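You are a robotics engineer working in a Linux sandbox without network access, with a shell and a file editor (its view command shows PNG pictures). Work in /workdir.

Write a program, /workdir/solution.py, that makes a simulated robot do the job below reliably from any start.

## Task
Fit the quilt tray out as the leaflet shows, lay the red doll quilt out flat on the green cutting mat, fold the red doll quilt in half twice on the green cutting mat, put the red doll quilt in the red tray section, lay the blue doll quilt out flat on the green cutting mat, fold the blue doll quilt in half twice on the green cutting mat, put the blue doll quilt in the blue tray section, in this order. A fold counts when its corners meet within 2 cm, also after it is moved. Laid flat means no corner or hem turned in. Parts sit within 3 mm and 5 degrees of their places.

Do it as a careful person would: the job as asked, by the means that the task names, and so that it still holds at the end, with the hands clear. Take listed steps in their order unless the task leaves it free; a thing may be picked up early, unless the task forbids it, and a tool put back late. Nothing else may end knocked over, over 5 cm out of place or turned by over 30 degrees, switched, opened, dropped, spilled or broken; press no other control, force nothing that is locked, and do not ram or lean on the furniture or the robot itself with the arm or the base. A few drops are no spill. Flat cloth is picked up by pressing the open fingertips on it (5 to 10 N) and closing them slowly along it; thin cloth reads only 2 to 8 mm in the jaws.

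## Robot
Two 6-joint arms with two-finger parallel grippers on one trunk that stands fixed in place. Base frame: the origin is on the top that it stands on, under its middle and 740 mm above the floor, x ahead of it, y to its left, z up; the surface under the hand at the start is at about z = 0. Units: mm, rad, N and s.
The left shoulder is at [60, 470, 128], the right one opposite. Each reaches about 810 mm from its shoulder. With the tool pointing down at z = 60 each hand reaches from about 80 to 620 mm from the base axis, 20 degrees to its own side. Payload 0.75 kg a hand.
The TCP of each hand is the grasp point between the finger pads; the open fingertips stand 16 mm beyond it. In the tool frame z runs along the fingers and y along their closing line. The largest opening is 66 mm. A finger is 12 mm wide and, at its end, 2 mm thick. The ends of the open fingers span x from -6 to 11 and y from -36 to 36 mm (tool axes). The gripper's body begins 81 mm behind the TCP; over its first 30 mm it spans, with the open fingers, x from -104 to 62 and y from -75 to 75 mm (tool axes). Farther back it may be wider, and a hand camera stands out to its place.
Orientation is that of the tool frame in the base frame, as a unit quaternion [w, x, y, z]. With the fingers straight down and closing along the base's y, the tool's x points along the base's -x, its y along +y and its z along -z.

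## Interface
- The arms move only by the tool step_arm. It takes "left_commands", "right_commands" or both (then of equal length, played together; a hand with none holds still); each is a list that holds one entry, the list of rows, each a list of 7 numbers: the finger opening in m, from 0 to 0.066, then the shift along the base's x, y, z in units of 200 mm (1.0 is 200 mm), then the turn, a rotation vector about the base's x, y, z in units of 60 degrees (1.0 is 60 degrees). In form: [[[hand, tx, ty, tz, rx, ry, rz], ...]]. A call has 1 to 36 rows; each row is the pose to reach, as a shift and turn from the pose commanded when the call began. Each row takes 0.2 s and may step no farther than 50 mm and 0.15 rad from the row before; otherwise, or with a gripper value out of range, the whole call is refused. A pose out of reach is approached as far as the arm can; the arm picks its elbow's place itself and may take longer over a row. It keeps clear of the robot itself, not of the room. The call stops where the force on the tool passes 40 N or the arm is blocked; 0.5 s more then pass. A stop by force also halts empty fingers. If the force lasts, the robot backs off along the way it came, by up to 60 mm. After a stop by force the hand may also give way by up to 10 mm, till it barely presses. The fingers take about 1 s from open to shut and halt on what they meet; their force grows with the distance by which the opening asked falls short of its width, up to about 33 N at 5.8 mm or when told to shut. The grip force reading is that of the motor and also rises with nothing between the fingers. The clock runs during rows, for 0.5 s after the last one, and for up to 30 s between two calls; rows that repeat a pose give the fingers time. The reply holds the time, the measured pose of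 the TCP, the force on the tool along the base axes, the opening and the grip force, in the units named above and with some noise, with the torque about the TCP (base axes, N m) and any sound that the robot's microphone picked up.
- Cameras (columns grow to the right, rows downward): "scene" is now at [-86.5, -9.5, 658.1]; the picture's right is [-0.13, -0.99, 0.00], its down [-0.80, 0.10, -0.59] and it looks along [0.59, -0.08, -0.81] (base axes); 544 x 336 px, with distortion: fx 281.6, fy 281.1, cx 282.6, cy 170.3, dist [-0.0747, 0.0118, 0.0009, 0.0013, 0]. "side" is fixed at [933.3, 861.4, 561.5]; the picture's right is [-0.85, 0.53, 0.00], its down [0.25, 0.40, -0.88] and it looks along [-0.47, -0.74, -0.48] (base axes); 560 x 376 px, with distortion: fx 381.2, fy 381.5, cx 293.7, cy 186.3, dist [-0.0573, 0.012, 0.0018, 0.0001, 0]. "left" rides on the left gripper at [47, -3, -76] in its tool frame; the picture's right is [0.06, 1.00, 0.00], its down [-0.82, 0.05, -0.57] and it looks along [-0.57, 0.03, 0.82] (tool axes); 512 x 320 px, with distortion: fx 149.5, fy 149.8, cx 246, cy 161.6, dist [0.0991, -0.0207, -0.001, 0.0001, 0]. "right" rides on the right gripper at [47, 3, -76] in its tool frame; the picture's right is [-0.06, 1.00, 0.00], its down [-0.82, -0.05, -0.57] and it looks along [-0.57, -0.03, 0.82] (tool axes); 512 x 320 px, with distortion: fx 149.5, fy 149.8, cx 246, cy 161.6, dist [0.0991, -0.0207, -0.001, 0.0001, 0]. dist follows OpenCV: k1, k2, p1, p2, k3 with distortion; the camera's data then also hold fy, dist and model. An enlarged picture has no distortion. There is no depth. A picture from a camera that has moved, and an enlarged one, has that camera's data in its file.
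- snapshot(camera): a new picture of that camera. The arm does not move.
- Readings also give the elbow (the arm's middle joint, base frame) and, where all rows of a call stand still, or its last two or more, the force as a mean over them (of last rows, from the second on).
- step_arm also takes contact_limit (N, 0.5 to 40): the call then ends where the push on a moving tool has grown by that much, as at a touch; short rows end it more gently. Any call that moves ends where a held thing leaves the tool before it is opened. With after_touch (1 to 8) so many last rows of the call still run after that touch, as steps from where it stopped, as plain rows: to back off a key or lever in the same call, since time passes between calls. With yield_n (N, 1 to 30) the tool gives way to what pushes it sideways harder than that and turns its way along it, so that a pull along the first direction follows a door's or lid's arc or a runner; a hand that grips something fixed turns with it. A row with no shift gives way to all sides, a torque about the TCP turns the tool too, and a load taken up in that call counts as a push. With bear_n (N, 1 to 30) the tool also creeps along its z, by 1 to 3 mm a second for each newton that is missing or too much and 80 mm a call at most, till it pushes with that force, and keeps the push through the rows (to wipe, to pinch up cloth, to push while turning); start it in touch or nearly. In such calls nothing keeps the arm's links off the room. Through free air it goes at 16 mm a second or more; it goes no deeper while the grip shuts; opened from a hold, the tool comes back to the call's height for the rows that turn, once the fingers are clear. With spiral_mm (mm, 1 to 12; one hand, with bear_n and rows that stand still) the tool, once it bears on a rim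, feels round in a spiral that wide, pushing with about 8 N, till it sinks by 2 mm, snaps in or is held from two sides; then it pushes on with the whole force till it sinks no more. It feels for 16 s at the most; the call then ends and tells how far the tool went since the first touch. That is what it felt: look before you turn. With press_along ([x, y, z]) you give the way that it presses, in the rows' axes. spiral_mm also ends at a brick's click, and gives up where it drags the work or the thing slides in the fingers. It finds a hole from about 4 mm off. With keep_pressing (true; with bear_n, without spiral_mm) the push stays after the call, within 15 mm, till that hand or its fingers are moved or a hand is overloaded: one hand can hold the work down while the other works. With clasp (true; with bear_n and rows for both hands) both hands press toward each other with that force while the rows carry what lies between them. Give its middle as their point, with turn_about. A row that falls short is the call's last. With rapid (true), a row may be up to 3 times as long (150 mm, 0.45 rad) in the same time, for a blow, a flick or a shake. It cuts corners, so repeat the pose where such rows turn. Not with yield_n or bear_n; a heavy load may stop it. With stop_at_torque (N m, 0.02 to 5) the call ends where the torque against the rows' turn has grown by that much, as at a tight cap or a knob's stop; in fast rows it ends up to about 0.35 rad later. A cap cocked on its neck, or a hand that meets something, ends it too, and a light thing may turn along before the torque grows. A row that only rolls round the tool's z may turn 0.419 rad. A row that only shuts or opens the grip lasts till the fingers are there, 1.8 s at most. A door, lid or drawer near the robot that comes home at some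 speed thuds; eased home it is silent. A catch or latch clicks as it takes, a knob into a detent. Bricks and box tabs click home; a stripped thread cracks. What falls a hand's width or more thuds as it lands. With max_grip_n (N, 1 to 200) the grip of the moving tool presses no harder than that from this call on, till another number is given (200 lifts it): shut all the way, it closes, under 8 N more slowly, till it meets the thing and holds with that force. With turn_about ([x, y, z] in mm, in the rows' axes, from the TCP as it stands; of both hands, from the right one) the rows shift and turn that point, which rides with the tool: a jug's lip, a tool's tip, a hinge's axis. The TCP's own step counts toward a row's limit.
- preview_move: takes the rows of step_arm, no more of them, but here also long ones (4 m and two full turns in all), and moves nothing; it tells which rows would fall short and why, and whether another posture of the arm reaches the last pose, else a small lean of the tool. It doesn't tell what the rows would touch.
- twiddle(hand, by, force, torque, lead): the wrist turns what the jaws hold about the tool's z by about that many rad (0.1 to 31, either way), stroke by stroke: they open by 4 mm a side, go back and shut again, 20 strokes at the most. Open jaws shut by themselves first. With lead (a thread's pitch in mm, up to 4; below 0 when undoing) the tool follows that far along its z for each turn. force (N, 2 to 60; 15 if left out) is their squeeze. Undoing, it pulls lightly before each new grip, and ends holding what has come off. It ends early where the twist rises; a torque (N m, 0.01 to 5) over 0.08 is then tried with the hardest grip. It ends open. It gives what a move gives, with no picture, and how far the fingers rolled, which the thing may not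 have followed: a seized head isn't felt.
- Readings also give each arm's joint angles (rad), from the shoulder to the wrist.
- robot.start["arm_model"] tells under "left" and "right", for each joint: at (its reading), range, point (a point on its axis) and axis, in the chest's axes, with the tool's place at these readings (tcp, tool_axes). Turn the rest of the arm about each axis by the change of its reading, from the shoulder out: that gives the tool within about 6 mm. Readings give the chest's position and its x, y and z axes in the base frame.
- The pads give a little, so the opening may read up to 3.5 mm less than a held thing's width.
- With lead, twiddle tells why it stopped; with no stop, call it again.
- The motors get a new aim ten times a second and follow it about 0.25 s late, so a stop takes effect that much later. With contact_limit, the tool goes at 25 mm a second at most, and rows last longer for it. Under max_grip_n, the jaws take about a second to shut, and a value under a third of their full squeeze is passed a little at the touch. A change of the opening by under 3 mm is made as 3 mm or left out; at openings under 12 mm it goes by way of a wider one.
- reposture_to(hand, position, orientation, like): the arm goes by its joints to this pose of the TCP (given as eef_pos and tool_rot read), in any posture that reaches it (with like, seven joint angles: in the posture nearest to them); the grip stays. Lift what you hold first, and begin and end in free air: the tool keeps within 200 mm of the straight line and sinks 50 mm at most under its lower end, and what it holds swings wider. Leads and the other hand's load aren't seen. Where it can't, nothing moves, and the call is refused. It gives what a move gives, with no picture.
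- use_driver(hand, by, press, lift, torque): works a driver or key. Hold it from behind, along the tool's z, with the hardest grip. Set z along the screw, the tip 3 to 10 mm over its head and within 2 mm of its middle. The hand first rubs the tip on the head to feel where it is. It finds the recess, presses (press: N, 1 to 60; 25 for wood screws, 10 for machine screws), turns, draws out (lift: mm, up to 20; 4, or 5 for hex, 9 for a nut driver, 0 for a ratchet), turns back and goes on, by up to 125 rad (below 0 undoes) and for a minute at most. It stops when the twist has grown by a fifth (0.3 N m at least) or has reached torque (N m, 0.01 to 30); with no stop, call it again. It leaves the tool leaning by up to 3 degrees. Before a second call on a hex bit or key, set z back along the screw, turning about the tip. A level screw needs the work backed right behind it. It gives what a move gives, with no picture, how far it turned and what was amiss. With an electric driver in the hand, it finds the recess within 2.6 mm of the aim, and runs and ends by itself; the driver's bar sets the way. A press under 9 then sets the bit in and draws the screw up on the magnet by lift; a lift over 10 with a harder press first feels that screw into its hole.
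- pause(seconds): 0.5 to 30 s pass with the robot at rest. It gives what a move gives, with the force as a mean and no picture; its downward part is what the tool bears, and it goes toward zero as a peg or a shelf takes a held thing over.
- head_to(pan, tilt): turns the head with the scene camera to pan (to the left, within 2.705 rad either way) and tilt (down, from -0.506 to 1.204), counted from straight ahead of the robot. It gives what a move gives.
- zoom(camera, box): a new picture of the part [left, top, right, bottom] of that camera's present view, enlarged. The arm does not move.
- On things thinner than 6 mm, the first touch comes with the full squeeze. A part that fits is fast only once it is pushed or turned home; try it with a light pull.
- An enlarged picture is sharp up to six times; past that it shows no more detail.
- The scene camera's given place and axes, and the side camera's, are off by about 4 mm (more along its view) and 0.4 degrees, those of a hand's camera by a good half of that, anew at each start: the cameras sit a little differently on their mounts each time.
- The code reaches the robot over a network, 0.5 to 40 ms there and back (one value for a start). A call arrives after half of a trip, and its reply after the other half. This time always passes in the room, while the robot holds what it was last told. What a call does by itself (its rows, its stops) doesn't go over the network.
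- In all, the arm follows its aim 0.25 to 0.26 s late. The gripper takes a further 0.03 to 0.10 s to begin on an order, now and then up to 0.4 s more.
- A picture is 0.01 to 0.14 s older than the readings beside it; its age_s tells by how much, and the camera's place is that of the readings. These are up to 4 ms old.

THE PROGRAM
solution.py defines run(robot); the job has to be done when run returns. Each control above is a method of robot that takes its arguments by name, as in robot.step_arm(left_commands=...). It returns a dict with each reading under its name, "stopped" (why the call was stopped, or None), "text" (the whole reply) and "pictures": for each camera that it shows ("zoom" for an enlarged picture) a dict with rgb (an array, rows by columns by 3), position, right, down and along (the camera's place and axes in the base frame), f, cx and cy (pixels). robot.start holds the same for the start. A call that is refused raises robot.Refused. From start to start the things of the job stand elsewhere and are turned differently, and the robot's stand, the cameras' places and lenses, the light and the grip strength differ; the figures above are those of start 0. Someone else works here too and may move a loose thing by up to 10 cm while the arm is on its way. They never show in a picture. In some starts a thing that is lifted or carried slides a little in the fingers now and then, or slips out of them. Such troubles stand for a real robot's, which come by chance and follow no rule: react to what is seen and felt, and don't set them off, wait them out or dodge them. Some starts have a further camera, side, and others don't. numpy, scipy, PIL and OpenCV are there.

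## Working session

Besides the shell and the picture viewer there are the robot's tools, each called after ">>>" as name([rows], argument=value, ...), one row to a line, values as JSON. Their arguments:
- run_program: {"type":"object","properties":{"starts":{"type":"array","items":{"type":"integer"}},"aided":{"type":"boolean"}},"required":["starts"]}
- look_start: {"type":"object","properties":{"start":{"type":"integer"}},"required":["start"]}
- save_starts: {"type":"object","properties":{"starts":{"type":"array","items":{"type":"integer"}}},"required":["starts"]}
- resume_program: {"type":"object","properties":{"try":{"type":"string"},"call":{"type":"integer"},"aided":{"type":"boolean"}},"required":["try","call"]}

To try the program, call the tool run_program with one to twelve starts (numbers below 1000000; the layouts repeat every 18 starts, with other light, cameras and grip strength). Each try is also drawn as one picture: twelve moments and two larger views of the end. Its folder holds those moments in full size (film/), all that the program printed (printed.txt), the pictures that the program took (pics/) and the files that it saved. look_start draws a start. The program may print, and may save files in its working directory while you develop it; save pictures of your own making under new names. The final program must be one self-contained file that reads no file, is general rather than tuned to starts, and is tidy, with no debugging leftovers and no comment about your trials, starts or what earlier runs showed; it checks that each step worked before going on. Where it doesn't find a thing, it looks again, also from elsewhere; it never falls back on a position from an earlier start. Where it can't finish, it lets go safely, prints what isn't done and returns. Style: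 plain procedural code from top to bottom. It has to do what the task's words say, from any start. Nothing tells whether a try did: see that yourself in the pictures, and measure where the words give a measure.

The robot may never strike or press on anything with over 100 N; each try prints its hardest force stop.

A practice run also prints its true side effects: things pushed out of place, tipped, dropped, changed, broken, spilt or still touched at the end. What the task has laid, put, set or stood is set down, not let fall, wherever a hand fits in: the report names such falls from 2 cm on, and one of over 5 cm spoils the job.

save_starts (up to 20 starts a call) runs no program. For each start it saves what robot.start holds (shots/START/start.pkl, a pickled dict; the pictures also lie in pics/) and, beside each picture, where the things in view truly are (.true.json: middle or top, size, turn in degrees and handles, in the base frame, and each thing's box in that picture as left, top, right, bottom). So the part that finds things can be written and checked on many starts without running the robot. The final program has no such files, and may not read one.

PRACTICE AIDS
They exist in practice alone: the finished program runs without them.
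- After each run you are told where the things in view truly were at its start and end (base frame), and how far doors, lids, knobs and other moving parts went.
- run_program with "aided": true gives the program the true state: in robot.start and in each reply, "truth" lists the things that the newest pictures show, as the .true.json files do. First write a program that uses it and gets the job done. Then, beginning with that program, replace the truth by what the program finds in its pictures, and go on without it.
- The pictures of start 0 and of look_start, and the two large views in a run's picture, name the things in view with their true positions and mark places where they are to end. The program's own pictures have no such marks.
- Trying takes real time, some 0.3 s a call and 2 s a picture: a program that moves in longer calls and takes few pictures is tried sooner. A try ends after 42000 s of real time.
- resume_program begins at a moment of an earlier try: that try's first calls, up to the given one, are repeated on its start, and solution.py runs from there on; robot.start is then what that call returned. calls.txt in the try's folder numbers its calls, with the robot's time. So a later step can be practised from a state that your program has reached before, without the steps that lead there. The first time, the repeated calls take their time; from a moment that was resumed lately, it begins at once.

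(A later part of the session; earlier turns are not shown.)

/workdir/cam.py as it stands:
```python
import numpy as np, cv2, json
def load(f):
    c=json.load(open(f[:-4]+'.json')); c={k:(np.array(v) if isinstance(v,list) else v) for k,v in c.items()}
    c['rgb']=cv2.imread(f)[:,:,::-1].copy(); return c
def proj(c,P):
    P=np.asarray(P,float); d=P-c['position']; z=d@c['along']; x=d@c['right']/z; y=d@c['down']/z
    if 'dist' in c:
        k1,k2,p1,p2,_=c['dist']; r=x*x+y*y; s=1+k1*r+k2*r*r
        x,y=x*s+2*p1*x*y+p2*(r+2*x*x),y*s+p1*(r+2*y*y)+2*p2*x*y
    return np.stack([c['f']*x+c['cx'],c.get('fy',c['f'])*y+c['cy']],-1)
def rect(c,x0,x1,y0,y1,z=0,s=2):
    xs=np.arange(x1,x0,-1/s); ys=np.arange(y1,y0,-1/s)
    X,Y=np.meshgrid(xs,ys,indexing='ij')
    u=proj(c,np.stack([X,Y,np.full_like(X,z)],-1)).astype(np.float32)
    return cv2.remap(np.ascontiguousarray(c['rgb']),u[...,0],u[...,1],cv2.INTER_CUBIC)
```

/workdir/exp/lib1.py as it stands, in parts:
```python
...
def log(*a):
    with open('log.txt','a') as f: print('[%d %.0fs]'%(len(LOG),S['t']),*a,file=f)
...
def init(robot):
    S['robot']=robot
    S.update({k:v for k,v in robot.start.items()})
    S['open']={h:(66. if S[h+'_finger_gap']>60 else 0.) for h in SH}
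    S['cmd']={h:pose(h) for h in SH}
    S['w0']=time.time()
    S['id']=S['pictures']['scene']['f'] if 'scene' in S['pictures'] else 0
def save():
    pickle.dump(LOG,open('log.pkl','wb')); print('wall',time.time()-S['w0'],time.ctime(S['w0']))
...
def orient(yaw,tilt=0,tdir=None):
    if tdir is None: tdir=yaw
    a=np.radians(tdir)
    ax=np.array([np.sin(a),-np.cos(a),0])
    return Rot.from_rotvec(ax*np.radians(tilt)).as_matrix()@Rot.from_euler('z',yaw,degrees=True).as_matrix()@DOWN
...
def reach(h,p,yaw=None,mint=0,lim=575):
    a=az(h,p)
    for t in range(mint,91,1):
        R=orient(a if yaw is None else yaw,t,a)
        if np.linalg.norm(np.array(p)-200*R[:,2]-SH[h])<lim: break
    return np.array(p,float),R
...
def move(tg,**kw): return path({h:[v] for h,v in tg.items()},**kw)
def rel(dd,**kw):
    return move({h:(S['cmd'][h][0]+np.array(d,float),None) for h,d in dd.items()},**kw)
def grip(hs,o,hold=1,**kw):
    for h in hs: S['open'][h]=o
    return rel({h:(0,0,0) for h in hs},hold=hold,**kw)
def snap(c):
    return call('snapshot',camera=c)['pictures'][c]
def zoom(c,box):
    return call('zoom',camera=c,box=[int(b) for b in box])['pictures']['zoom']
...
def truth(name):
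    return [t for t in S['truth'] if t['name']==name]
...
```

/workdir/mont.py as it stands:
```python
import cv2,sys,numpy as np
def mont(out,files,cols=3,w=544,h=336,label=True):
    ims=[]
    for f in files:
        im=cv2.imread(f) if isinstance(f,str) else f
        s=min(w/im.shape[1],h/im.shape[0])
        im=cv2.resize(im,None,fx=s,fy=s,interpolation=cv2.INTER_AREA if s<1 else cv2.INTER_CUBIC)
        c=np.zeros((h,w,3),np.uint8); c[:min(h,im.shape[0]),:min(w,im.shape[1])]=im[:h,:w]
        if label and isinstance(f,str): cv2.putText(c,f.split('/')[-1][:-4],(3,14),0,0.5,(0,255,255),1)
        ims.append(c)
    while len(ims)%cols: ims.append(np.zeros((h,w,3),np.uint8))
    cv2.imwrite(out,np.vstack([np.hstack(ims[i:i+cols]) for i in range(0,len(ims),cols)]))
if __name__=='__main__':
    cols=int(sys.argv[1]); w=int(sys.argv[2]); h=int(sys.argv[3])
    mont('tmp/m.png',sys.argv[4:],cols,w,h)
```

View /workdir/tmp/m.png

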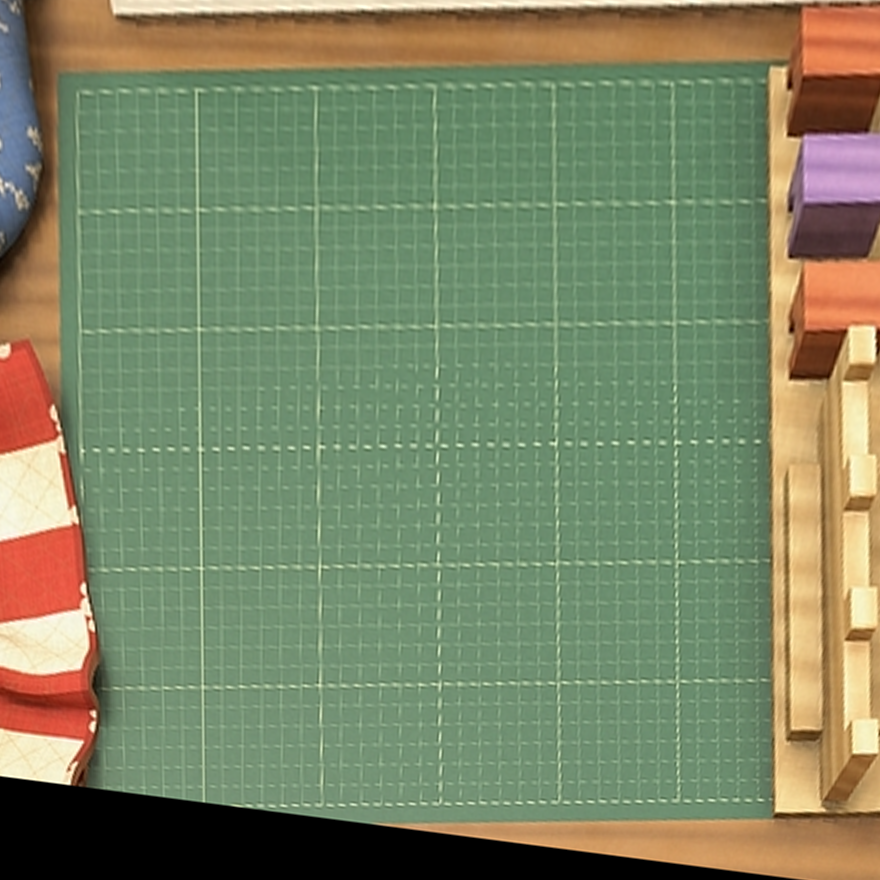

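```bash
cd /workdir; cat > matfit.py <<'E'
from cam import *
import pickle,glob,sys
from scipy.spatial.transform import Rotation as Rot
from scipy import ndimage as ndi
np.set_printoptions(precision=2,suppress=True,linewidth=200)
def rays(c,uv):
    uv=np.asarray(uv,float).reshape(-1,2)
    K=np.array([[c['f'],0,c['cx']],[0,c.get('fy',c['f']),c['cy']],[0,0,1.]])
    d=np.array(c.get('dist',np.zeros(5)),float)
    n=cv2.undistortPointsIter(uv[:,None],K,d,None,None,(3,30,1e-6))[:,0]
    return n[:,:1]*c['right']+n[:,1:]*c['down']+c['along']
def moved(c,x):
    R=Rot.from_rotvec(x[3:]).as_matrix(); d=dict(c)
    for k in('right','down','along'): d[k]=R@c[k]
    d['position']=c['position']+x[:3]; return d
def green(rgb):
    h=cv2.cvtColor(cv2.GaussianBlur(rgb,(0,0),1.5),cv2.COLOR_RGB2HSV)
    return (h[...,0]>38)&(h[...,0]<92)&(h[...,1]>25)&(h[...,2]>50)
def ridges(c):
    m=ndi.binary_erosion(ndi.binary_closing(green(c['rgb']),iterations=2),iterations=4)
    g=np.log(c['rgb'][...,:2].mean(2)+10.)
    s=1.3
    xx=ndi.gaussian_filter(g,s,order=(0,2));yy=ndi.gaussian_filter(g,s,order=(2,0));xy=ndi.gaussian_filter(g,s,order=(1,1))
    gx=ndi.gaussian_filter(g,s,order=(0,1));gy=ndi.gaussian_filter(g,s,order=(1,0))
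    lam=(xx+yy)/2-np.hypot((xx-yy)/2,xy); th=0.5*np.arctan2(-2*xy,yy-xx); nx,ny=np.cos(th),np.sin(th)
    t=-(gx*nx+gy*ny)/np.minimum(lam,-1e-9)
    ok=m&(abs(t)<0.55)&(lam<0)
    ok&=lam<np.percentile(lam[ok],18)
    v,u=np.nonzero(ok)
    return np.c_[u+(t*nx)[ok],v+(t*ny)[ok]],np.c_[nx[ok],ny[ok]]
def fitmat(c,mat):
    uv,n=ridges(c)
    D=rays(c,uv); D2=rays(c,uv+np.c_[-n[:,1],n[:,0]]); 
    def hit(D,x):
        E=Rot.from_rotvec(x[3:]).apply(D); p=c['position']+x[:3]
        return (p+E*(-p[2]/E[:,2:]))[:,:2]-mat[:2]
    best=None
    T=hit(D2,np.zeros(6))-hit(D,np.zeros(6)); ax=(abs(T[:,0])>abs(T[:,1])).astype(int); I=np.arange(len(D))
    Dn=rays(c,uv+n); sc=np.abs((hit(Dn,np.zeros(6))-hit(D,np.zeros(6)))[I,ax]).clip(0.3)
    w0=np.array([8,8,8,.06,.06,.06])
    for r0 in [(0,0,0),(.05,0,0),(-.05,0,0),(0,.05,0),(0,-.05,0)]:
        x=np.r_[0,0,0,r0]
        for s in (12,8,8,5,5,3,3,2,1,1,.6,.6):
            q=hit(D,x)[I,ax]; r=(q-np.clip(np.round(q/60),-3,3)*60)/sc
            J=np.stack([(hit(D,x+np.eye(6)[k]*1e-4)[I,ax]-q)/sc/1e-4 for k in range(6)],1)
            w=1/(1+(r/s)**2)**2/s**2*0.1
            x=x-np.linalg.solve(J.T@(J*w[:,None])+np.diag(1/w0**2),J.T@(w*r)+x/w0**2)
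        score=np.mean(abs(r)<0.8)
        if best is None or score>best[0]+0.02: best=(score,x,np.sqrt(np.diag(np.linalg.inv(J.T@(J*w[:,None])+np.diag(1/w0**2)))))
    return best
def pics(run):
    L=pickle.load(open(run+'/log.pkl','rb'))
    F=sorted(glob.glob(run+'/pics/*.png')); F=[f for f in F if '/000_' not in f]
    out=[];k=0;state={}
    for e in L:
        state.update({a:b for a,b in e['r'].items() if a!='pictures'})
        if e['name'] in('snapshot','zoom'):
            out.append((F[k],e['kw']['camera'],e['name'],dict(state),e)); k+=1
    return out
if __name__=='__main__':
    allr={}
    for run in sorted(glob.glob('runs/005_*')):
        P=pics(run); mat=np.array([t for t in P[0][3]['truth'] if 'mat' in t['name']][0]['top'])
        res=[]
        for f,cn,kind,st,e in P[:33]:
            if cn=='scene' and not f.endswith('004_zoom.png'): continue
            c=load(f); sc,x,sd=fitmat(c,mat)
            r=dict(f=f,cam=cn,x=x,sd=sd,sc=sc,c={k:v for k,v in c.items() if k!='rgb'},st=st,cmd=e['cmd'])
            res.append(r)
            if run.endswith('start0') or run.endswith('start2'):
                if cn=='scene': print(cn,sc,x[:3],np.degrees(x[3:])); continue
                p=np.array(st[cn+'_eef_pos']); tp=c['position']+x[:3]+Rot.from_rotvec(x[3:]).apply(p-c['position'])
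                print(cn,'%.2f'%sc,'tcp err',tp-p,'rot',np.degrees(x[3:]),'q',np.array(st[cn+'_joint angles'])[[0,1,3,4,5,6]],'sd',sd[:3].max().round(2))
        allr[run]=res
    pickle.dump(allr,open('tmp/cal.pkl','wb'))
E
time python3 matfit.py
```

```text
scene 0.7759487882944673 [ 2.56 -2.6   8.39] [ 0.44  0.35 -0.51]
left 0.85 tcp err [ 2.15 -0.65 -0.83] rot [ 1.08 -0.29 -1.62] q [ 0.77  0.33  1.4   0.01  1.07 -0.53] sd 0.6
left 0.80 tcp err [ 1.58  1.14 -1.81] rot [ 0.85  0.01 -1.47] q [ 1.    0.53  1.19  0.02  1.43 -1.11] sd 0.3
left 0.83 tcp err [ 2.97 -0.74 -1.5 ] rot [ 0.8  -0.16 -1.68] q [ 0.74  0.69  0.87  0.01  1.43 -0.16] sd 0.48
left 0.81 tcp err [ 3.17 -0.89 -1.08] rot [ 1.02 -0.36 -1.72] q [ 0.73  0.41  1.36  0.    1.05 -0.03] sd 0.58
left 0.87 tcp err [ 2.1   0.37 -2.19] rot [ 0.89 -0.37 -1.48] q [ 0.95  0.65  0.87  0.01  1.33 -0.56] sd 0.75
left 0.95 tcp err [ 1.54  0.06 -2.52] rot [ 1.01 -0.6  -1.59] q [ 1.11  0.02  1.73  0.02  1.06 -0.68] sd 0.81
left 0.76 tcp err [ 3.63  0.47 -1.27] rot [ 1.02 -0.55 -1.57] q [ 0.73  0.39  1.47 -0.01  0.94  0.51] sd 0.62
left 0.84 tcp err [ 2.55  0.15 -1.56] rot [ 0.72 -0.04 -1.51] q [ 0.95  0.57  1.07  0.01  1.5  -0.43] sd 0.39
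left 0.79 tcp err [ 4.03 -0.21 -1.7 ] rot [ 0.89 -0.39 -1.58] q [ 0.87  0.71  0.86 -0.    1.41  0.48] sd 0.5
left 0.75 tcp err [ 4.43  0.24 -1.77] rot [ 1.06 -0.55 -1.57] q [ 0.89  0.71  0.86 -0.01  1.36  0.74] sd 0.61
left 0.54 tcp err [ 4.86  1.12 -1.71] rot [ 1.11 -0.77 -1.59] q [ 1.01  0.57  1.38 -0.02  0.87  1.07] sd 0.15
left 0.57 tcp err [ 4.77  1.24 -1.82] rot [ 0.92 -0.51 -1.58] q [ 0.86  0.82  0.87 -0.01  1.33  1.07] sd 0.27
left 0.55 tcp err [ 4.29  0.24 -1.82] rot [ 0.72 -0.25 -1.61] q [ 0.95  0.71  1.11 -0.    1.35  0.46] sd 0.14
left 0.59 tcp err [ 3.83  0.72 -2.1 ] rot [ 0.76 -0.3  -1.64] q [ 1.09  0.54  1.4  -0.    1.23  0.34] sd 0.14
right 0.85 tcp err [ 4.58 -6.26 -2.06] rot [0.66 3.82 1.93] q [0.94 0.32 1.46 0.01 1.35 0.26] sd 0.49
right 0.86 tcp err [ 2.83 -2.71 -2.87] rot [0.42 3.28 1.82] q [ 0.95  0.16  1.64  0.01  1.03 -1.09] sd 0.64
right 0.98 tcp err [ 4.4  -8.39 -2.82] rot [0.64 2.88 3.18] q [ 0.73  0.58  0.89 -0.01  1.45  0.85] sd 1.37
right 0.81 tcp err [ 7.28 -6.41 -3.35] rot [0.66 2.85 2.32] q [0.84 0.56 1.08 0.01 1.19 0.05] sd 0.54
right 0.84 tcp err [  6.03 -10.62  -4.61] rot [-0.01  2.88  2.62] q [ 0.83  0.66  0.92 -0.01  1.23  1.22] sd 0.85
right 0.90 tcp err [ 4.25 -5.7  -1.95] rot [1.52 3.64 2.76] q [0.8  0.42 1.13 0.01 1.6  0.42] sd 0.82
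right 0.75 tcp err [ 6.92 -9.25 -4.45] rot [-0.27  2.19  2.46] q [ 0.83  0.62  0.9  -0.    1.13  0.83] sd 1.41
right 0.89 tcp err [ 3.44 -8.18 -2.52] rot [-0.03  3.76  2.23] q [ 1.08  0.15  1.55 -0.01  1.45  0.88] sd 1.0
right 0.83 tcp err [ 6.95 -5.54 -3.51] rot [0.05 2.88 1.99] q [ 0.98  0.41  1.31  0.    1.11 -0.13] sd 0.54
right 0.81 tcp err [  6.31 -10.27  -4.28] rot [0.07 2.98 2.77] q [ 0.86  0.65  0.9  -0.01  1.3   1.08] sd 1.02
right 0.53 tcp err [ 1.91 -4.3  -2.83] rot [-0.06  4.01  1.12] q [ 1.17  0.43  1.57  0.02  1.17 -0.97] sd 0.36
right 0.57 tcp err [ 3.42 -4.64 -2.9 ] rot [0.74 4.13 1.94] q [ 1.    0.68  1.11  0.01  1.36 -0.73] sd 0.16
right 0.53 tcp err [ 8.23 -5.45 -3.32] rot [-0.12  2.74  0.91] q [ 1.01  0.44  1.6   0.02  0.79 -0.5 ] sd 0.18
right 0.47 tcp err [ 10.99 -10.34  -5.31] rot [-1.1   2.31  0.6 ] q [1.21 0.35 1.74 0.   0.72 0.72] sd 0.28
scene 0.8876616379310345 [-1.31  1.94  8.34] [-0.13 -0.39  0.3 ]
left 0.88 tcp err [-2.13  6.74  8.11] rot [-2.79  1.86  2.57] q [ 0.83  0.47  1.19  0.01  1.14 -0.53] sd 0.5
left 0.84 tcp err [0.95 3.08 8.93] rot [-2.05  2.03  2.58] q [ 1.05  0.73  0.83  0.02  1.59 -1.11] sd 0.32
left 0.81 tcp err [-3.72  6.66  7.21] rot [-2.87  1.74  2.37] q [ 0.8   0.72  0.88  0.01  1.24 -0.17] sd 0.47
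left 0.84 tcp err [-3.93  5.93  7.08] rot [-2.91  1.67  2.65] q [ 0.8   0.54  1.15  0.    1.13 -0.02] sd 0.55
left 0.93 tcp err [-0.88  8.48  8.28] rot [-2.65  2.47  2.34] q [ 1.    0.68  0.87  0.01  1.11 -0.56] sd 0.64
left 0.94 tcp err [-0.62  5.12  9.43] rot [-2.17  2.62  2.75] q [ 1.16  0.17  1.55  0.01  1.08 -0.68] sd 0.89
left 0.80 tcp err [-5.92  4.66  7.03] rot [-2.9   1.58  2.89] q [ 0.79  0.5   1.29 -0.    1.01  0.5 ] sd 0.64
left 0.87 tcp err [-1.79  4.92  8.62] rot [-2.29  2.    2.52] q [ 1.    0.69  0.87  0.01  1.5  -0.43] sd 0.46
left 0.79 tcp err [-5.67  5.72  7.32] rot [-2.77  1.94  2.46] q [ 0.93  0.72  0.88 -0.    1.19  0.48] sd 0.47
left 0.74 tcp err [-5.75  5.08  7.72] rot [-2.79  1.93  2.44] q [ 0.94  0.72  0.88 -0.01  1.14  0.73] sd 0.59
left 0.55 tcp err [-5.33  3.04  9.09] rot [-2.43  2.15  3.05] q [ 1.05  0.71  1.12 -0.02  0.98  1.06] sd 0.24
left 0.60 tcp err [-6.14  2.81  8.3 ] rot [-2.69  1.79  2.77] q [ 0.92  0.83  0.88 -0.02  1.11  1.07] sd 0.26
left 0.61 tcp err [-4.64  3.01  8.83] rot [-2.35  1.8   2.92] q [ 1.    0.83  0.88 -0.    1.38  0.46] sd 0.16
left 0.62 tcp err [-4.39  2.48  9.35] rot [-2.03  1.9   3.12] q [ 1.13  0.71  1.11 -0.    1.35  0.33] sd 0.16
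right 0.89 tcp err [-5.89 -2.79  7.99] rot [ 2.82  3.95 -5.44] q [0.87 0.2  1.64 0.   1.3  0.27] sd 0.55
right 0.90 tcp err [-2.04 -8.1   5.41] rot [ 3.57  4.79 -5.25] q [ 0.88  0.03  1.81  0.01  0.98 -1.09] sd 0.67
right 0.99 tcp err [-3.7  -1.32  7.32] rot [ 3.65  3.34 -3.59] q [ 0.67  0.59  0.86 -0.01  1.63  0.84] sd 1.42
right 0.81 tcp err [-3.15 -6.33  6.12] rot [ 4.03  4.32 -4.83] q [0.77 0.41 1.31 0.   1.1  0.05] sd 0.7
right 0.88 tcp err [-1.65 -3.78  6.7 ] rot [ 3.92  4.29 -4.43] q [ 0.77  0.51  1.17 -0.01  1.13  1.23] sd 0.84
right 0.90 tcp err [-4.77 -1.57  7.88] rot [ 3.46  3.62 -4.39] q [0.73 0.3  1.32 0.   1.54 0.43] sd 1.03
right 0.86 tcp err [-2.81 -4.39  6.68] rot [ 4.01  4.42 -3.59] q [ 0.78  0.59  0.9  -0.01  1.32  0.84] sd 1.63
right 0.91 tcp err [-7.64 -1.72  6.41] rot [ 2.37  4.17 -4.96] q [ 1.02  0.01  1.72 -0.01  1.41  0.88] sd 1.17
right 0.83 tcp err [-3.33 -7.6   5.86] rot [ 3.31  4.86 -5.19] q [ 0.93  0.27  1.52  0.    1.03 -0.13] sd 0.58
right 0.93 tcp err [-2.53 -2.59  7.34] rot [ 3.39  4.17 -3.94] q [ 0.8   0.64  0.89 -0.01  1.5   1.08] sd 0.87
right 0.60 tcp err [-2.82 -6.69  7.23] rot [ 1.5   3.87 -6.52] q [ 1.12  0.29  1.78  0.02  1.1  -0.96] sd 0.29
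right 0.58 tcp err [-2.87 -6.32  7.44] rot [ 2.44  4.09 -5.72] q [ 0.95  0.53  1.37  0.01  1.25 -0.73] sd 0.19
right 0.55 tcp err [ 0.26 -9.23  5.62] rot [ 2.74  4.51 -6.53] q [ 0.96  0.32  1.79  0.02  0.71 -0.48] sd 0.19
right 0.52 tcp err [-0.51 -8.13  5.8 ] rot [ 1.81  4.77 -6.61] q [ 1.18  0.23  1.93 -0.01  0.66  0.74] sd 0.35
real	0m20.155s
user	0m18.886s
sys	0m1.591s
```

```bash
cd /workdir; cat > kin.py <<'E'
import pickle,numpy as np
from scipy.spatial.transform import Rotation as Rot
np.set_printoptions(precision=2,suppress=True,linewidth=200)
M=pickle.load(open('shots/0/start.pkl','rb'))['arm_model']
def fk(h,q):
    m=M[h]; R=np.eye(3); t=np.array([0,0,128.]); pts=[];axs=[]
    for i in (0,1,3,4,5,6):
        a=np.array(m['axis'][i]);p=np.array(m['point'][i]); a=a/np.linalg.norm(a)
        pts.append(R@p+t);axs.append(R@a)
        Ri=Rot.from_rotvec(a*(q[i]-m['at'][i])).as_matrix()
        t=t+R@(p-Ri@p); R=R@Ri
    return R@np.array(m['tcp'])+t,R@np.array(m['tool_axes']).T,np.array(pts),np.array(axs)
if __name__=='__main__':
    A=pickle.load(open('tmp/cal.pkl','rb'))
    for model in ('joint','joint+tool','joint+tool+sag','joint+tool+base','joint+tool+back','joint+tool+sag+back','joint+tool+sag+base+back'):
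      tot=[]
      for run,res in A.items():
        for h in('left','right'):
            rs=[r for r in res if r['cam']==h]
            X=[];Y=[];W=[]
            for r in rs:
                st=r['st'];q=st[h+'_joint angles'];p,R,pts,axs=fk(h,q); p=np.array(st[h+'_eef_pos'])
                x=r['x'];c=r['c']['position']
                e=c+x[:3]+Rot.from_rotvec(x[3:]).apply(p-c)-p
                y=np.r_[e,x[3:]]
                J=np.vstack([np.cross(axs,p-pts).T,axs.T])
                cols=[J*0.03]
                if 'tool' in model: cols.append(np.block([[R*4,np.zeros((3,3))],[np.zeros((3,3)),R*0.03]]))
                if 'base' in model:
                    d=p-pts[1]; cols.append(np.block([[np.eye(3)*3,np.cross(np.eye(3),d).T*.01],[np.zeros((3,3)),np.eye(3)*.01]]))
                if 'sag' in model:
                    com=p-100*R[:,2]; tq=np.cross(com-pts,[0,0,-1.]); tq=(tq*axs).sum(1); cols.append(J*tq*0.02/300)
                if 'back' in model:
                    F=np.r_[st[h+'_wrist_force'],np.array(st[h+'_torque'])*1000]; tau=J.T@F; cols.append(J*np.tanh(tau/np.array([1500,1500,1000,100,100,30]))*.005)
                X.append(np.hstack(cols));Y.append(y);W.append(np.r_[np.ones(3)/(0.3+r['sd'][:3]),np.ones(3)/(0.001+r['sd'][3:])])
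            X=np.array(X);Y=np.array(Y);W=np.array(W);n=X.shape[2]
            def sol(I):
                a=(X[I]*W[I][...,None]).reshape(-1,n);b=(Y[I]*W[I]).ravel(); return np.linalg.solve(a.T@a+np.eye(n),a.T@b)
            E=np.array([Y[i]-X[i]@sol(np.arange(len(X))!=i) for i in range(len(X))]); tot.append(E)
            th=sol(np.ones(len(X),bool))
            if model=='joint+tool': print(run[-7:],h,np.degrees(th[:6]*.03),th[6:9]*4,np.degrees(th[9:12]*.03),'loo',E[:,:3].std(0),np.degrees(E[:,3:].std(0)), min(r['sc'] for r in rs).round(2))
      E=np.vstack(tot); print(model,'median',np.median(abs(E),0)*[1,1,1,57,57,57],'p90',np.percentile(abs(E),90,0)*[1,1,1,57,57,57])
E
python3 kin.py
```

```text
joint median [0.95 1.13 0.5  0.09 0.1  0.05] p90 [2.76 3.19 1.55 0.24 0.27 0.13]
_start0 left [-0.15  0.54 -0.54 -0.68  0.62 -0.7 ] [-2.07 -1.3  -0.33] [ 0.15 -0.16  0.95] loo [0.34 0.97 0.61] [0.09 0.05 0.1 ] 0.54
_start0 right [-2.12  0.26 -0.14  3.86  1.68 -2.68] [-3.04 -1.82  1.37] [-0.02 -0.19 -2.25] loo [0.78 2.11 0.66] [0.2  0.22 0.1 ] 0.47
start12 left [ 1.    0.29  0.   -2.85 -0.59  1.78] [-1.02 -0.09 -1.45] [ 0.05 -0.24 -1.72] loo [0.62 0.35 0.66] [0.14 0.09 0.11] 0.59
start12 right [-1.4   0.13 -0.44  2.17  1.79 -1.51] [ 2.02  3.54 -4.1 ] [-0.09 -0.1  -1.47] loo [0.84 1.93 0.42] [0.26 0.27 0.13] 0.53
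start14 left [ 0.39  0.58 -0.97 -1.5   0.54  0.03] [ 0.12  0.72 -0.88] [ 0.25 -0.1  -0.14] loo [0.33 0.43 0.45] [0.09 0.05 0.06] 0.58
start14 right [-0.65 -1.35  1.78  2.92 -2.16  0.94] [ 2.94 -0.71 -0.91] [ 0.12 -0.06  0.85] loo [0.66 1.5  1.  ] [0.06 0.13 0.05] 0.51
start15 left [-0.73 -0.35  0.25  1.58  0.18 -1.67] [ 0.89 -0.9  -1.39] [ 0.01 -0.27  1.65] loo [0.41 0.36 0.62] [0.11 0.07 0.06] 0.63
start15 right [ 3.33  0.12  0.92 -5.37 -3.36  1.75] [-2.71 -4.23 -5.23] [ 0.47 -0.11  1.12] loo [1.98 5.04 1.2 ] [0.2  0.25 0.08] 0.35
start19 left [-0.09  0.45 -0.38 -0.75  0.93 -1.22] [2.81 1.52 0.49] [-0.24 -0.02  1.21] loo [0.31 0.71 0.46] [0.08 0.05 0.06] 0.48
start19 right [-0.23  1.04 -1.42 -0.81  2.13  0.78] [ 2.36  0.66 -5.07] [-0.2  -0.1   0.76] loo [0.58 1.72 0.63] [0.12 0.17 0.06] 0.48
_start2 left [-0.8  -0.81  1.17  2.58 -1.15  0.8 ] [ 4.65  0.8  -7.49] [ 0.15 -0.15 -0.93] loo [0.73 1.07 0.95] [0.06 0.05 0.06] 0.55
_start2 right [-2.08 -0.62  0.58  4.97  0.4   1.02] [ 2.39  1.45 -5.22] [-0.13 -0.03  1.05] loo [0.81 0.93 0.49] [0.19 0.18 0.09] 0.52
start22 left [-1.01 -0.94  1.45  3.17 -0.97  0.2 ] [ 1.11  1.62 -1.89] [ 0.04  0.05 -0.2 ] loo [0.73 0.91 0.8 ] [0.04 0.05 0.04] 0.54
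start22 right [ 1.58  0.88 -1.14 -4.89  0.9  -0.64] [ 0.24  1.73 -3.82] [ 0.01  0.13 -0.81] loo [0.48 1.44 0.88] [0.1  0.11 0.04] 0.54
start24 left [-0.13  0.2  -0.32 -0.08  0.88 -0.43] [ 2.72 -1.1  -3.77] [ 0.08 -0.17  0.4 ] loo [0.21 0.3  0.38] [0.07 0.03 0.03] 0.55
start24 right [-0.06 -0.35  0.28  0.72 -0.52 -0.2 ] [ 3.06  0.52 -3.13] [-0.1  -0.03 -0.17] loo [0.38 0.54 0.58] [0.1  0.09 0.09] 0.51
_start3 left [ 0.32  0.53 -0.51 -1.07  0.97 -1.14] [ 0.54 -0.12 -1.53] [ 0.06 -0.12  1.18] loo [0.17 0.44 0.53] [0.08 0.06 0.06] 0.56
_start3 right [-1.94 -0.33 -0.29  4.96  0.91  2.51] [ 3.15 -1.05 -3.77] [ 0.05 -0.19  2.54] loo [1.17 2.05 1.41] [0.14 1.01 0.05] 0.29
start31 left [-1.61 -0.39  0.11  4.15  0.85 -2.13] [1.3  1.15 1.22] [ 0.11 -0.08  2.09] loo [0.46 0.49 0.48] [0.09 0.07 0.03] 0.54
start31 right [-0.62 -1.24  1.3   3.14 -1.48 -1.  ] [-0.7  -1.97  0.86] [-0.08 -0.24 -0.95] loo [0.65 1.95 1.03] [0.08 0.11 0.06] 0.51
_start7 left [ 0.79  1.37 -1.64 -3.28  1.36  0.85] [ 0.93 -0.24 -7.18] [-0.04 -0.02 -1.04] loo [0.67 1.18 0.96] [0.09 0.08 0.07] 0.54
_start7 right [ 0.4  -0.09  0.   -0.7  -0.5  -2.28] [-3.28 -0.39  2.47] [-0.14 -0.24 -2.38] loo [0.56 0.54 0.31] [0.1  0.12 0.09] 0.55
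_start9 left [ 0.96  0.81 -1.21 -4.07  1.6   1.06] [-0.49  0.65  1.11] [ 0.15  0.1  -1.15] loo [0.63 0.88 0.67] [0.1  0.06 0.05] 0.55
_start9 right [ 0.12 -0.65  0.95  0.52 -1.59  0.9 ] [ 4.    0.54 -1.63] [-0.06 -0.23  1.09] loo [0.51 1.06 0.8 ] [0.13 0.18 0.09] 0.59
joint+tool median [0.36 0.64 0.38 0.08 0.06 0.04] p90 [1.2  2.08 1.2  0.21 0.24 0.12]
joint+tool+sag median [0.37 0.64 0.31 0.07 0.07 0.04] p90 [1.21 2.08 1.02 0.2  0.25 0.12]
joint+tool+base median [0.21 0.26 0.2  0.05 0.05 0.03] p90 [0.63 0.7  0.61 0.14 0.16 0.11]
joint+tool+back median [0.4  0.56 0.41 0.07 0.07 0.04] p90 [1.27 1.98 1.24 0.21 0.26 0.12]
joint+tool+sag+back median [0.4  0.56 0.37 0.07 0.08 0.04] p90 [1.28 1.96 1.25 0.21 0.24 0.12]
joint+tool+sag+base+back median [0.22 0.25 0.22 0.05 0.05 0.04] p90 [0.67 0.71 0.72 0.14 0.17 0.11]
```

```bash
cd /workdir; cat > fric.py <<'E'
from kin import *
import glob
for run in ['runs/005_start0','runs/005_start2']:
    L=pickle.load(open(run+'/log.pkl','rb'))
    prev={}
    print(run)
    for e in L[:50]:
        if e['name']!='step_arm': continue
        for h in('left','right'):
            st=e['r'];q=np.array(st[h+'_joint angles']); 
            if h+'_commands' in e['kw'] and h in prev and h=='left':
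                p,R,pts,axs=fk(h,q); pm=np.array(st[h+'_eef_pos']); w=st[h+'_tool_rot']; Rm=Rot.from_quat(w[1:]+w[:1]).as_matrix()
                J=np.vstack([np.cross(axs,p-pts).T,axs.T])
                pc,Rc=e['cmd'][h]
                dq=np.linalg.solve(J,np.r_[pc-pm,Rot.from_matrix(Rc@Rm.T).as_rotvec()])
                tau=J.T@np.r_[st[h+'_wrist_force'],np.array(st[h+'_torque'])*1000]/1000
                print('move',(q-prev[h])[[0,1,3,4,5,6]],'lag mrad',(dq*1000).round(0),'tau',tau,'fkerr',(p-pm).round(1))
            prev[h]=q
E
python3 fric.py
```

```text
runs/005_start0
move [ 0.52  0.85 -0.86  0.01 -0.32 -0.43] lag mrad [ 5. -0. -9. -7.  1.  0.] tau [ 0.41  1.07  3.01  0.05  1.85 -0.02] fkerr [0.4 0.3 0.2]
move [ 0.    0.01  0.18  0.   -0.2  -0.  ] lag mrad [ 4.  1.  6. -9. -9.  4.] tau [ 0.14 -1.27 -0.88 -0.01 -0.04 -0.01] fkerr [ 0.2 -0.2  0.1]
move [ 0.24  0.2  -0.21  0.01  0.36 -0.59] lag mrad [  8.   2. -14. -16.   3.   8.] tau [-0.17  1.41  3.38 -0.09  2.02  0.01] fkerr [-0.1 -0.3  0.5]
move [-0.26  0.16 -0.32 -0.01  0.    0.95] lag mrad [  3.  12. -35.  -6.  16.   4.] tau [-0.2   0.92  2.65 -0.03  2.31 -0.01] fkerr [ 0.3  0.1 -0.2]
move [-0.01 -0.28  0.49 -0.   -0.38  0.14] lag mrad [ -2. -26.   0.  -2.   0.   7.] tau [ 0.4   0.27 -3.06  0.14 -2.32  0.02] fkerr [-0.  -0.6  0.4]
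move [ 0.21  0.24 -0.49  0.01  0.28 -0.54] lag mrad [  6.  11. -34. -12.  20.   4.] tau [-0.29  0.84  3.05 -0.13  2.53  0.02] fkerr [ 0.9  0.3 -0.6]
move [ 0.16 -0.62  0.86  0.01 -0.27 -0.12] lag mrad [ 11. -20.   9. -15.  -9.  10.] tau [ 0.21  0.12 -2.48  0.19 -1.6   0.04] fkerr [-0.4 -0.3 -0.3]
move [-0.38  0.37 -0.26 -0.02 -0.12  1.19] lag mrad [ -5.   7. -20.   8.   8.  -5.] tau [ 0.1   0.4   2.8   0.06  1.71 -0.  ] fkerr [ 0.4  0.2 -0.1]
move [ 0.22  0.18 -0.4   0.01  0.56 -0.94] lag mrad [  6.   7. -23. -11.  15.  -2.] tau [-0.04  0.79  2.77 -0.01  1.96 -0.  ] fkerr [0.2 0.5 0.3]
move [-0.08  0.14 -0.21 -0.01 -0.09  0.91] lag mrad [ -2.   3. -16.   1.  -0.   0.] tau [-0.22  1.43  3.42 -0.01  2.79 -0.02] fkerr [ 0.3 -0.   0.1]
move [ 0.02  0.   -0.   -0.01 -0.05  0.25] lag mrad [ -1. -23. -10.  10.   6.  -6.] tau [ 0.2  -0.65 -3.4   0.1  -3.02 -0.  ] fkerr [-0.3 -0.6  0.5]
move [ 0.12 -0.14  0.52 -0.01 -0.48  0.33] lag mrad [ -3. -32.   8.  16. -16. -12.] tau [ 0.09  0.2  -2.95 -0.03 -2.1  -0.  ] fkerr [ 0.2  0.2 -0. ]
move [-0.14  0.25 -0.51  0.    0.45  0.  ] lag mrad [ -1.   2. -20.  15.   2.  -5.] tau [-0.01  1.61  3.51  0.03  2.62 -0.04] fkerr [-0.1 -0.1 -0.1]
move [ 0.08 -0.11  0.24  0.01  0.02 -0.61] lag mrad [  1. -26.  -6.   3.   8.  -6.] tau [ 0.35 -0.57 -3.63  0.22 -2.9   0.03] fkerr [-0.4  0.4 -0.7]
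move [ 0.14 -0.17  0.29  0.   -0.12 -0.12] lag mrad [  0. -18.  -8.   3.   8.  -5.] tau [-0.08  0.16 -2.79 -0.05 -2.12 -0.  ] fkerr [-0.4  0.2 -0.3]
move [-0.   -0.07 -0.4   0.    0.47 -0.01] lag mrad [  3. -12. -19.   3.  10.  -1.] tau [-0.16  1.4   1.11 -0.1   0.11  0.03] fkerr [-0.2  0.2 -0.2]
move [-0.82 -1.02  1.09  0.   -0.11 -0.42] lag mrad [-3.  1. 11. -1. -3. -1.] tau [ 0.13 -0.33 -1.88  0.16 -1.1   0.01] fkerr [-0.   0.4 -0.1]
runs/005_start2
move [ 0.58  1.01 -1.1   0.01 -0.24 -0.42] lag mrad [ 6. -3. -5. -7.  0.  3.] tau [-0.12  1.21  3.12 -0.09  2.25  0.01] fkerr [-0.2 -0.5 -0.2]
move [-0.    0.    0.21  0.   -0.21 -0.01] lag mrad [  6. -12.  10.  -8. -11.   7.] tau [ 0.24 -1.37 -2.35  0.02 -1.25 -0.03] fkerr [ 0.5  0.2 -0.1]
move [ 0.23  0.26 -0.36  0.01  0.44 -0.57] lag mrad [  5.  -9.   7. -16. -13.   3.] tau [0.28 1.5  3.6  0.16 2.82 0.02] fkerr [0.1 0.3 0.1]
move [-0.25 -0.02  0.04 -0.01 -0.35  0.94] lag mrad [  3.  -8. -20.  -8.   8.  11.] tau [ 0.29  0.56  1.17  0.18  0.99 -0.01] fkerr [ 0.1 -0.  -0.8]
move [ 0.   -0.18  0.28 -0.01 -0.11  0.15] lag mrad [ -2. -30.   5.  -4.   1.   7.] tau [ 0.11 -0.17 -3.22  0.1  -2.51  0.05] fkerr [ 0.   0.3 -0.1]
move [ 0.2   0.14 -0.28  0.01 -0.01 -0.54] lag mrad [  4.   7. -32.  -9.  14.   5.] tau [-0.27  1.67  3.56 -0.17  2.57 -0.01] fkerr [-0.1  0.1  0.4]
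move [ 0.16 -0.51  0.68  0.01 -0.03 -0.11] lag mrad [  5. -18.   1. -14.   7.   7.] tau [ 0.11  0.12 -2.41  0.04 -1.92 -0.03] fkerr [ 0.5  0.3 -0.1]
move [-0.37  0.33 -0.27 -0.02 -0.07  1.18] lag mrad [  3.  10. -28.   4.  11.   6.] tau [-0.34  1.16  3.12 -0.09  1.85 -0.02] fkerr [-0.1 -0.3  0.6]
move [ 0.21  0.19 -0.42  0.01  0.49 -0.93] lag mrad [  3.   5. -23.  -6.  14.  -0.] tau [0.29 1.48 3.41 0.16 2.58 0.  ] fkerr [0.6 0.1 0.2]
move [-0.08  0.02  0.01 -0.01 -0.31  0.91] lag mrad [ -3.   3. -16.   4.   5.   1.] tau [ 0.04 -0.54  0.3   0.09  0.67  0.01] fkerr [-0.8 -0.2  0.2]
move [ 0.01  0.    0.   -0.01 -0.05  0.25] lag mrad [  0. -15. -16.   8.   2.   1.] tau [ 0.2   1.26  0.94  0.03  0.46 -0.01] fkerr [0.5 0.5 0.2]
move [ 0.12 -0.01  0.24 -0.01 -0.15  0.33] lag mrad [ -3. -14.  -1.  19.  -6.  -8.] tau [ 0.2  -0.61 -2.27  0.   -1.52 -0.01] fkerr [0.  0.1 0.4]
move [-0.14  0.12 -0.24  0.    0.13  0.01] lag mrad [ -3.   8. -27.  20.   6. -13.] tau [-0.61  1.18  3.43 -0.12  2.67 -0.03] fkerr [-0.1 -0.1  0.3]
move [ 0.08  0.    0.    0.02  0.26 -0.62] lag mrad [  1. -20. -16.   3.  20.  -7.] tau [ 0.   -1.   -3.46  0.08 -3.09  0.03] fkerr [ 0.1 -0.2 -0.1]
move [ 0.14 -0.12  0.23 -0.   -0.02 -0.12] lag mrad [ -1. -22. -10.   6.   8.  -5.] tau [-0.1  -0.6  -3.73 -0.1  -2.84 -0.03] fkerr [-1.  -0.5 -0.4]
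move [ 0.    0.03 -0.6   0.    0.54 -0.  ] lag mrad [ -3.   2. -15.   3.  14.  -2.] tau [0.32 1.99 2.94 0.09 2.5  0.02] fkerr [-0.   0.  -0.2]
move [-0.88 -1.27  1.57  0.01 -0.31 -0.43] lag mrad [ 3. -6. 19. -1. -4.  1.] tau [-0.1  -0.15 -1.5  -0.02 -1.08  0.03] fkerr [-0.1 -0.2 -0.1]
```

```bash
cd /workdir
cat > exp/e4.py <<'E'
def run(robot):
    init(robot)
    snap('scene'); mat=np.array(truth('green cutting mat')[0]['top'])
    tr=np.array(truth('oak quilt tray')[0]['centre']); dv=np.array(truth('tray divider')[0]['centre'])
    h='right'
    for p,yaw in ((dv+[0,0,110],0),(dv+[0,-70,60],60),(dv+[0,-70,60],90),(dv+[160,-50,60],90),(dv+[190,0,70],90),(dv+[190,0,70],0),(tr+[0,70,80],0),(tr+[0,60,70],90)):
        move({h:reach(h,p,yaw)})
        zoom(h,[60,0,440,235])
        zoom(h,[170,60,330,160])
    move({h:(tr+[0,0,80],orient(90))})
    for ax in (2,0,1):
        for d in [-2]*8+[2]*14+[-1]*14:
            v=np.zeros(3);v[ax]=d*(1 if ax==2 else 0.7)
            rel({h:v},hold=0)
    grip([h],0); zoom(h,[200,100,300,162])
    grip([h],20); zoom(h,[200,100,300,162])
    save()
E
cat exp/lib1.py exp/e4.py > solution.py
```

```text
(no output)
```

>>> run_program(starts=[0,2], aided=true)

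```text
start 0: the program ran to its end; ended at 96 s after 138 calls; force stops 0; side effects: none; picture: runs/006_start0/film.png
truly, at the start (base frame, mm): oak quilt tray middle [379.0, -368.0, 25.0], turned -87.0 degrees; tray divider middle [290.0, -195.0, 36.0], turned 0.0 degrees; cedar block middle [420.0, -195.0, 24.0], turned 0.0 degrees; lavender block middle [480.0, -195.0, 24.0], turned 0.0 degrees; cedar block middle [540.0, -195.0, 24.0], turned 0.0 degrees; red doll quilt middle [298.0, 268.0, 20.0], its own corners [[296.0, 264.0, 3.0], [377.0, 326.0, 10.0], [418.0, 199.0, 22.0], [221.0, 178.0, 3.0]], 35% lying open; green cutting mat top [380.0, 0.0, 0.0], turned -90.0 degrees; red tray section top [275.0, -373.0, 6.0], turned -87.0 degrees; blue doll quilt middle [548.0, 261.0, 22.0], its own corners [[460.0, 265.0, 3.0], [576.0, 327.0, 3.0], [668.0, 245.0, 9.0], [546.0, 264.0, 74.0]], 28% lying open; blue tray section top [483.0, -362.0, 6.0], turned -87.0 degrees; fittings holder middle [375.0, -195.0, 10.0], turned -90.0 degrees
truly, at the end (base frame, mm): oak quilt tray middle [379.0, -368.0, 25.0], turned -87.0 degrees; tray divider middle [290.0, -195.0, 36.0], turned 0.0 degrees; cedar block middle [420.0, -195.0, 24.0], turned 0.0 degrees; lavender block middle [480.0, -195.0, 24.0], turned 0.0 degrees; cedar block middle [540.0, -195.0, 24.0], turned 0.0 degrees; red doll quilt middle [298.0, 268.0, 20.0], its own corners [[296.0, 264.0, 3.0], [377.0, 326.0, 10.0], [418.0, 199.0, 22.0], [221.0, 178.0, 3.0]], 35% lying open; green cutting mat top [380.0, 0.0, 0.0], turned -90.0 degrees; red tray section top [275.0, -373.0, 6.0], turned -87.0 degrees; blue doll quilt middle [548.0, 261.0, 22.0], its own corners [[460.0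, 265.0, 3.0], [576.0, 327.0, 3.0], [668.0, 245.0, 9.0], [546.0, 264.0, 74.0]], 28% lying open; blue tray section top [483.0, -362.0, 6.0], turned -87.0 degrees; fittings holder middle [375.0, -195.0, 10.0], turned -90.0 degrees; quilt tray leaflet middle [690.0, -50.0, 133.0], turned -90.0 degrees
wall 224.2392795085907 Thu Dec 31 01:04:42 2026

start 2: the program ran to its end; ended at 95 s after 138 calls; force stops 0; side effects: none; picture: runs/006_start2/film.png
truly, at the start (base frame, mm): oak quilt tray middle [382.0, -418.0, 25.0], turned -91.0 degrees; tray divider middle [291.0, -233.0, 36.0], turned 0.0 degrees; cedar block middle [421.0, -234.0, 24.0], turned 0.0 degrees; lavender block middle [481.0, -234.0, 24.0], turned 0.0 degrees; cedar block middle [541.0, -234.0, 24.0], turned 0.0 degrees; red doll quilt middle [298.0, 218.0, 20.0], its own corners [[296.0, 214.0, 3.0], [377.0, 276.0, 10.0], [418.0, 149.0, 22.0], [221.0, 128.0, 3.0]], 35% lying open; green cutting mat top [380.0, -50.0, 0.0], turned -90.0 degrees; red tray section top [278.0, -416.0, 6.0], turned -91.0 degrees; blue doll quilt middle [548.0, 211.0, 22.0], its own corners [[460.0, 215.0, 3.0], [576.0, 277.0, 3.0], [668.0, 195.0, 9.0], [546.0, 214.0, 74.0]], 28% lying open; blue tray section top [486.0, -420.0, 6.0], turned -91.0 degrees; fittings holder middle [376.0, -233.0, 10.0], turned -90.0 degrees
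truly, at the end (base frame, mm): oak quilt tray middle [382.0, -418.0, 25.0], turned -91.0 degrees; tray divider middle [291.0, -233.0, 36.0], turned 0.0 degrees; cedar block middle [421.0, -234.0, 24.0], turned 0.0 degrees; lavender block middle [481.0, -234.0, 24.0], turned 0.0 degrees; cedar block middle [541.0, -234.0, 24.0], turned 0.0 degrees; red doll quilt middle [298.0, 218.0, 20.0], its own corners [[296.0, 214.0, 3.0], [377.0, 276.0, 10.0], [418.0, 149.0, 22.0], [221.0, 128.0, 3.0]], 35% lying open; green cutting mat top [380.0, -50.0, 0.0], turned -90.0 degrees; red tray section top [278.0, -416.0, 6.0], turned -91.0 degrees; blue doll quilt middle [548.0, 211.0, 22.0], its own corners [[460.0, 215.0, 3.0], [576.0, 277.0, 3.0], [668.0, 195.0, 9.0], [546.0, 214.0, 74.0]], 28% lying open; blue tray section top [486.0, -420.0, 6.0], turned -91.0 degrees; fittings holder middle [376.0, -233.0, 10.0], turned -90.0 degrees; red scrap tray middle [220.0, -560.0, -244.0], turned -90.0 degrees; quilt tray leaflet middle [690.0, -100.0, 133.0], turned -90.0 degrees
wall 231.9045262336731 Thu Dec 31 01:04:42 2026
```

```bash
cd /workdir; python3 mont.py 4 400 250 $(ls runs/006_start0/pics/*zoom.png | head -16); cat > fric2.py <<'E'
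from kin import *
import sys,cv2
ims=[]
for run in sys.argv[1:]:
    L=pickle.load(open(run+'/log.pkl','rb')); h='right'
    A=[]
    for e in L[25:]:
        if e['name']!='step_arm': continue
        st=e['r'];q=np.array(st[h+'_joint angles'])
        p,R,pts,axs=fk(h,q); pm=np.array(st[h+'_eef_pos']); w=st[h+'_tool_rot']; Rm=Rot.from_quat(w[1:]+w[:1]).as_matrix()
        J=np.vstack([np.cross(axs,p-pts).T,axs.T]); pc,Rc=e['cmd'][h]
        dq=np.linalg.solve(J,np.r_[pc-pm,Rot.from_matrix(Rc@Rm.T).as_rotvec()])
        A.append(np.r_[pc,pm,(q[[0,1,3,4,5,6]]+dq)*1000,q[[0,1,3,4,5,6]]*1000])
    A=np.array(A); im=np.full((900,700,3),255,np.uint8)
    for k,(a,b,s) in enumerate([(0,3,2.5),(1,4,2.5),(2,5,2.5)]+[(6+j,12+j,1) for j in range(6)]):
        for c,col in((a,(0,0,255)),(b,(255,0,0))):
            cv2.polylines(im,[np.c_[np.arange(len(A))*6,50+k*100-(A[:,c]-A[:,a].mean())*s].astype(np.int32)],False,col,1)
        cv2.putText(im,'x y z q1 q2 q3 q4 q5 q6'.split()[k],(670,50+k*100),0,.5,(0,0,0))
    ims.append(im)
cv2.imwrite('tmp/p.png',np.hstack(ims))
E
python3 fric2.py runs/006_start0 runs/006_start2
```

```text
(no output)
```

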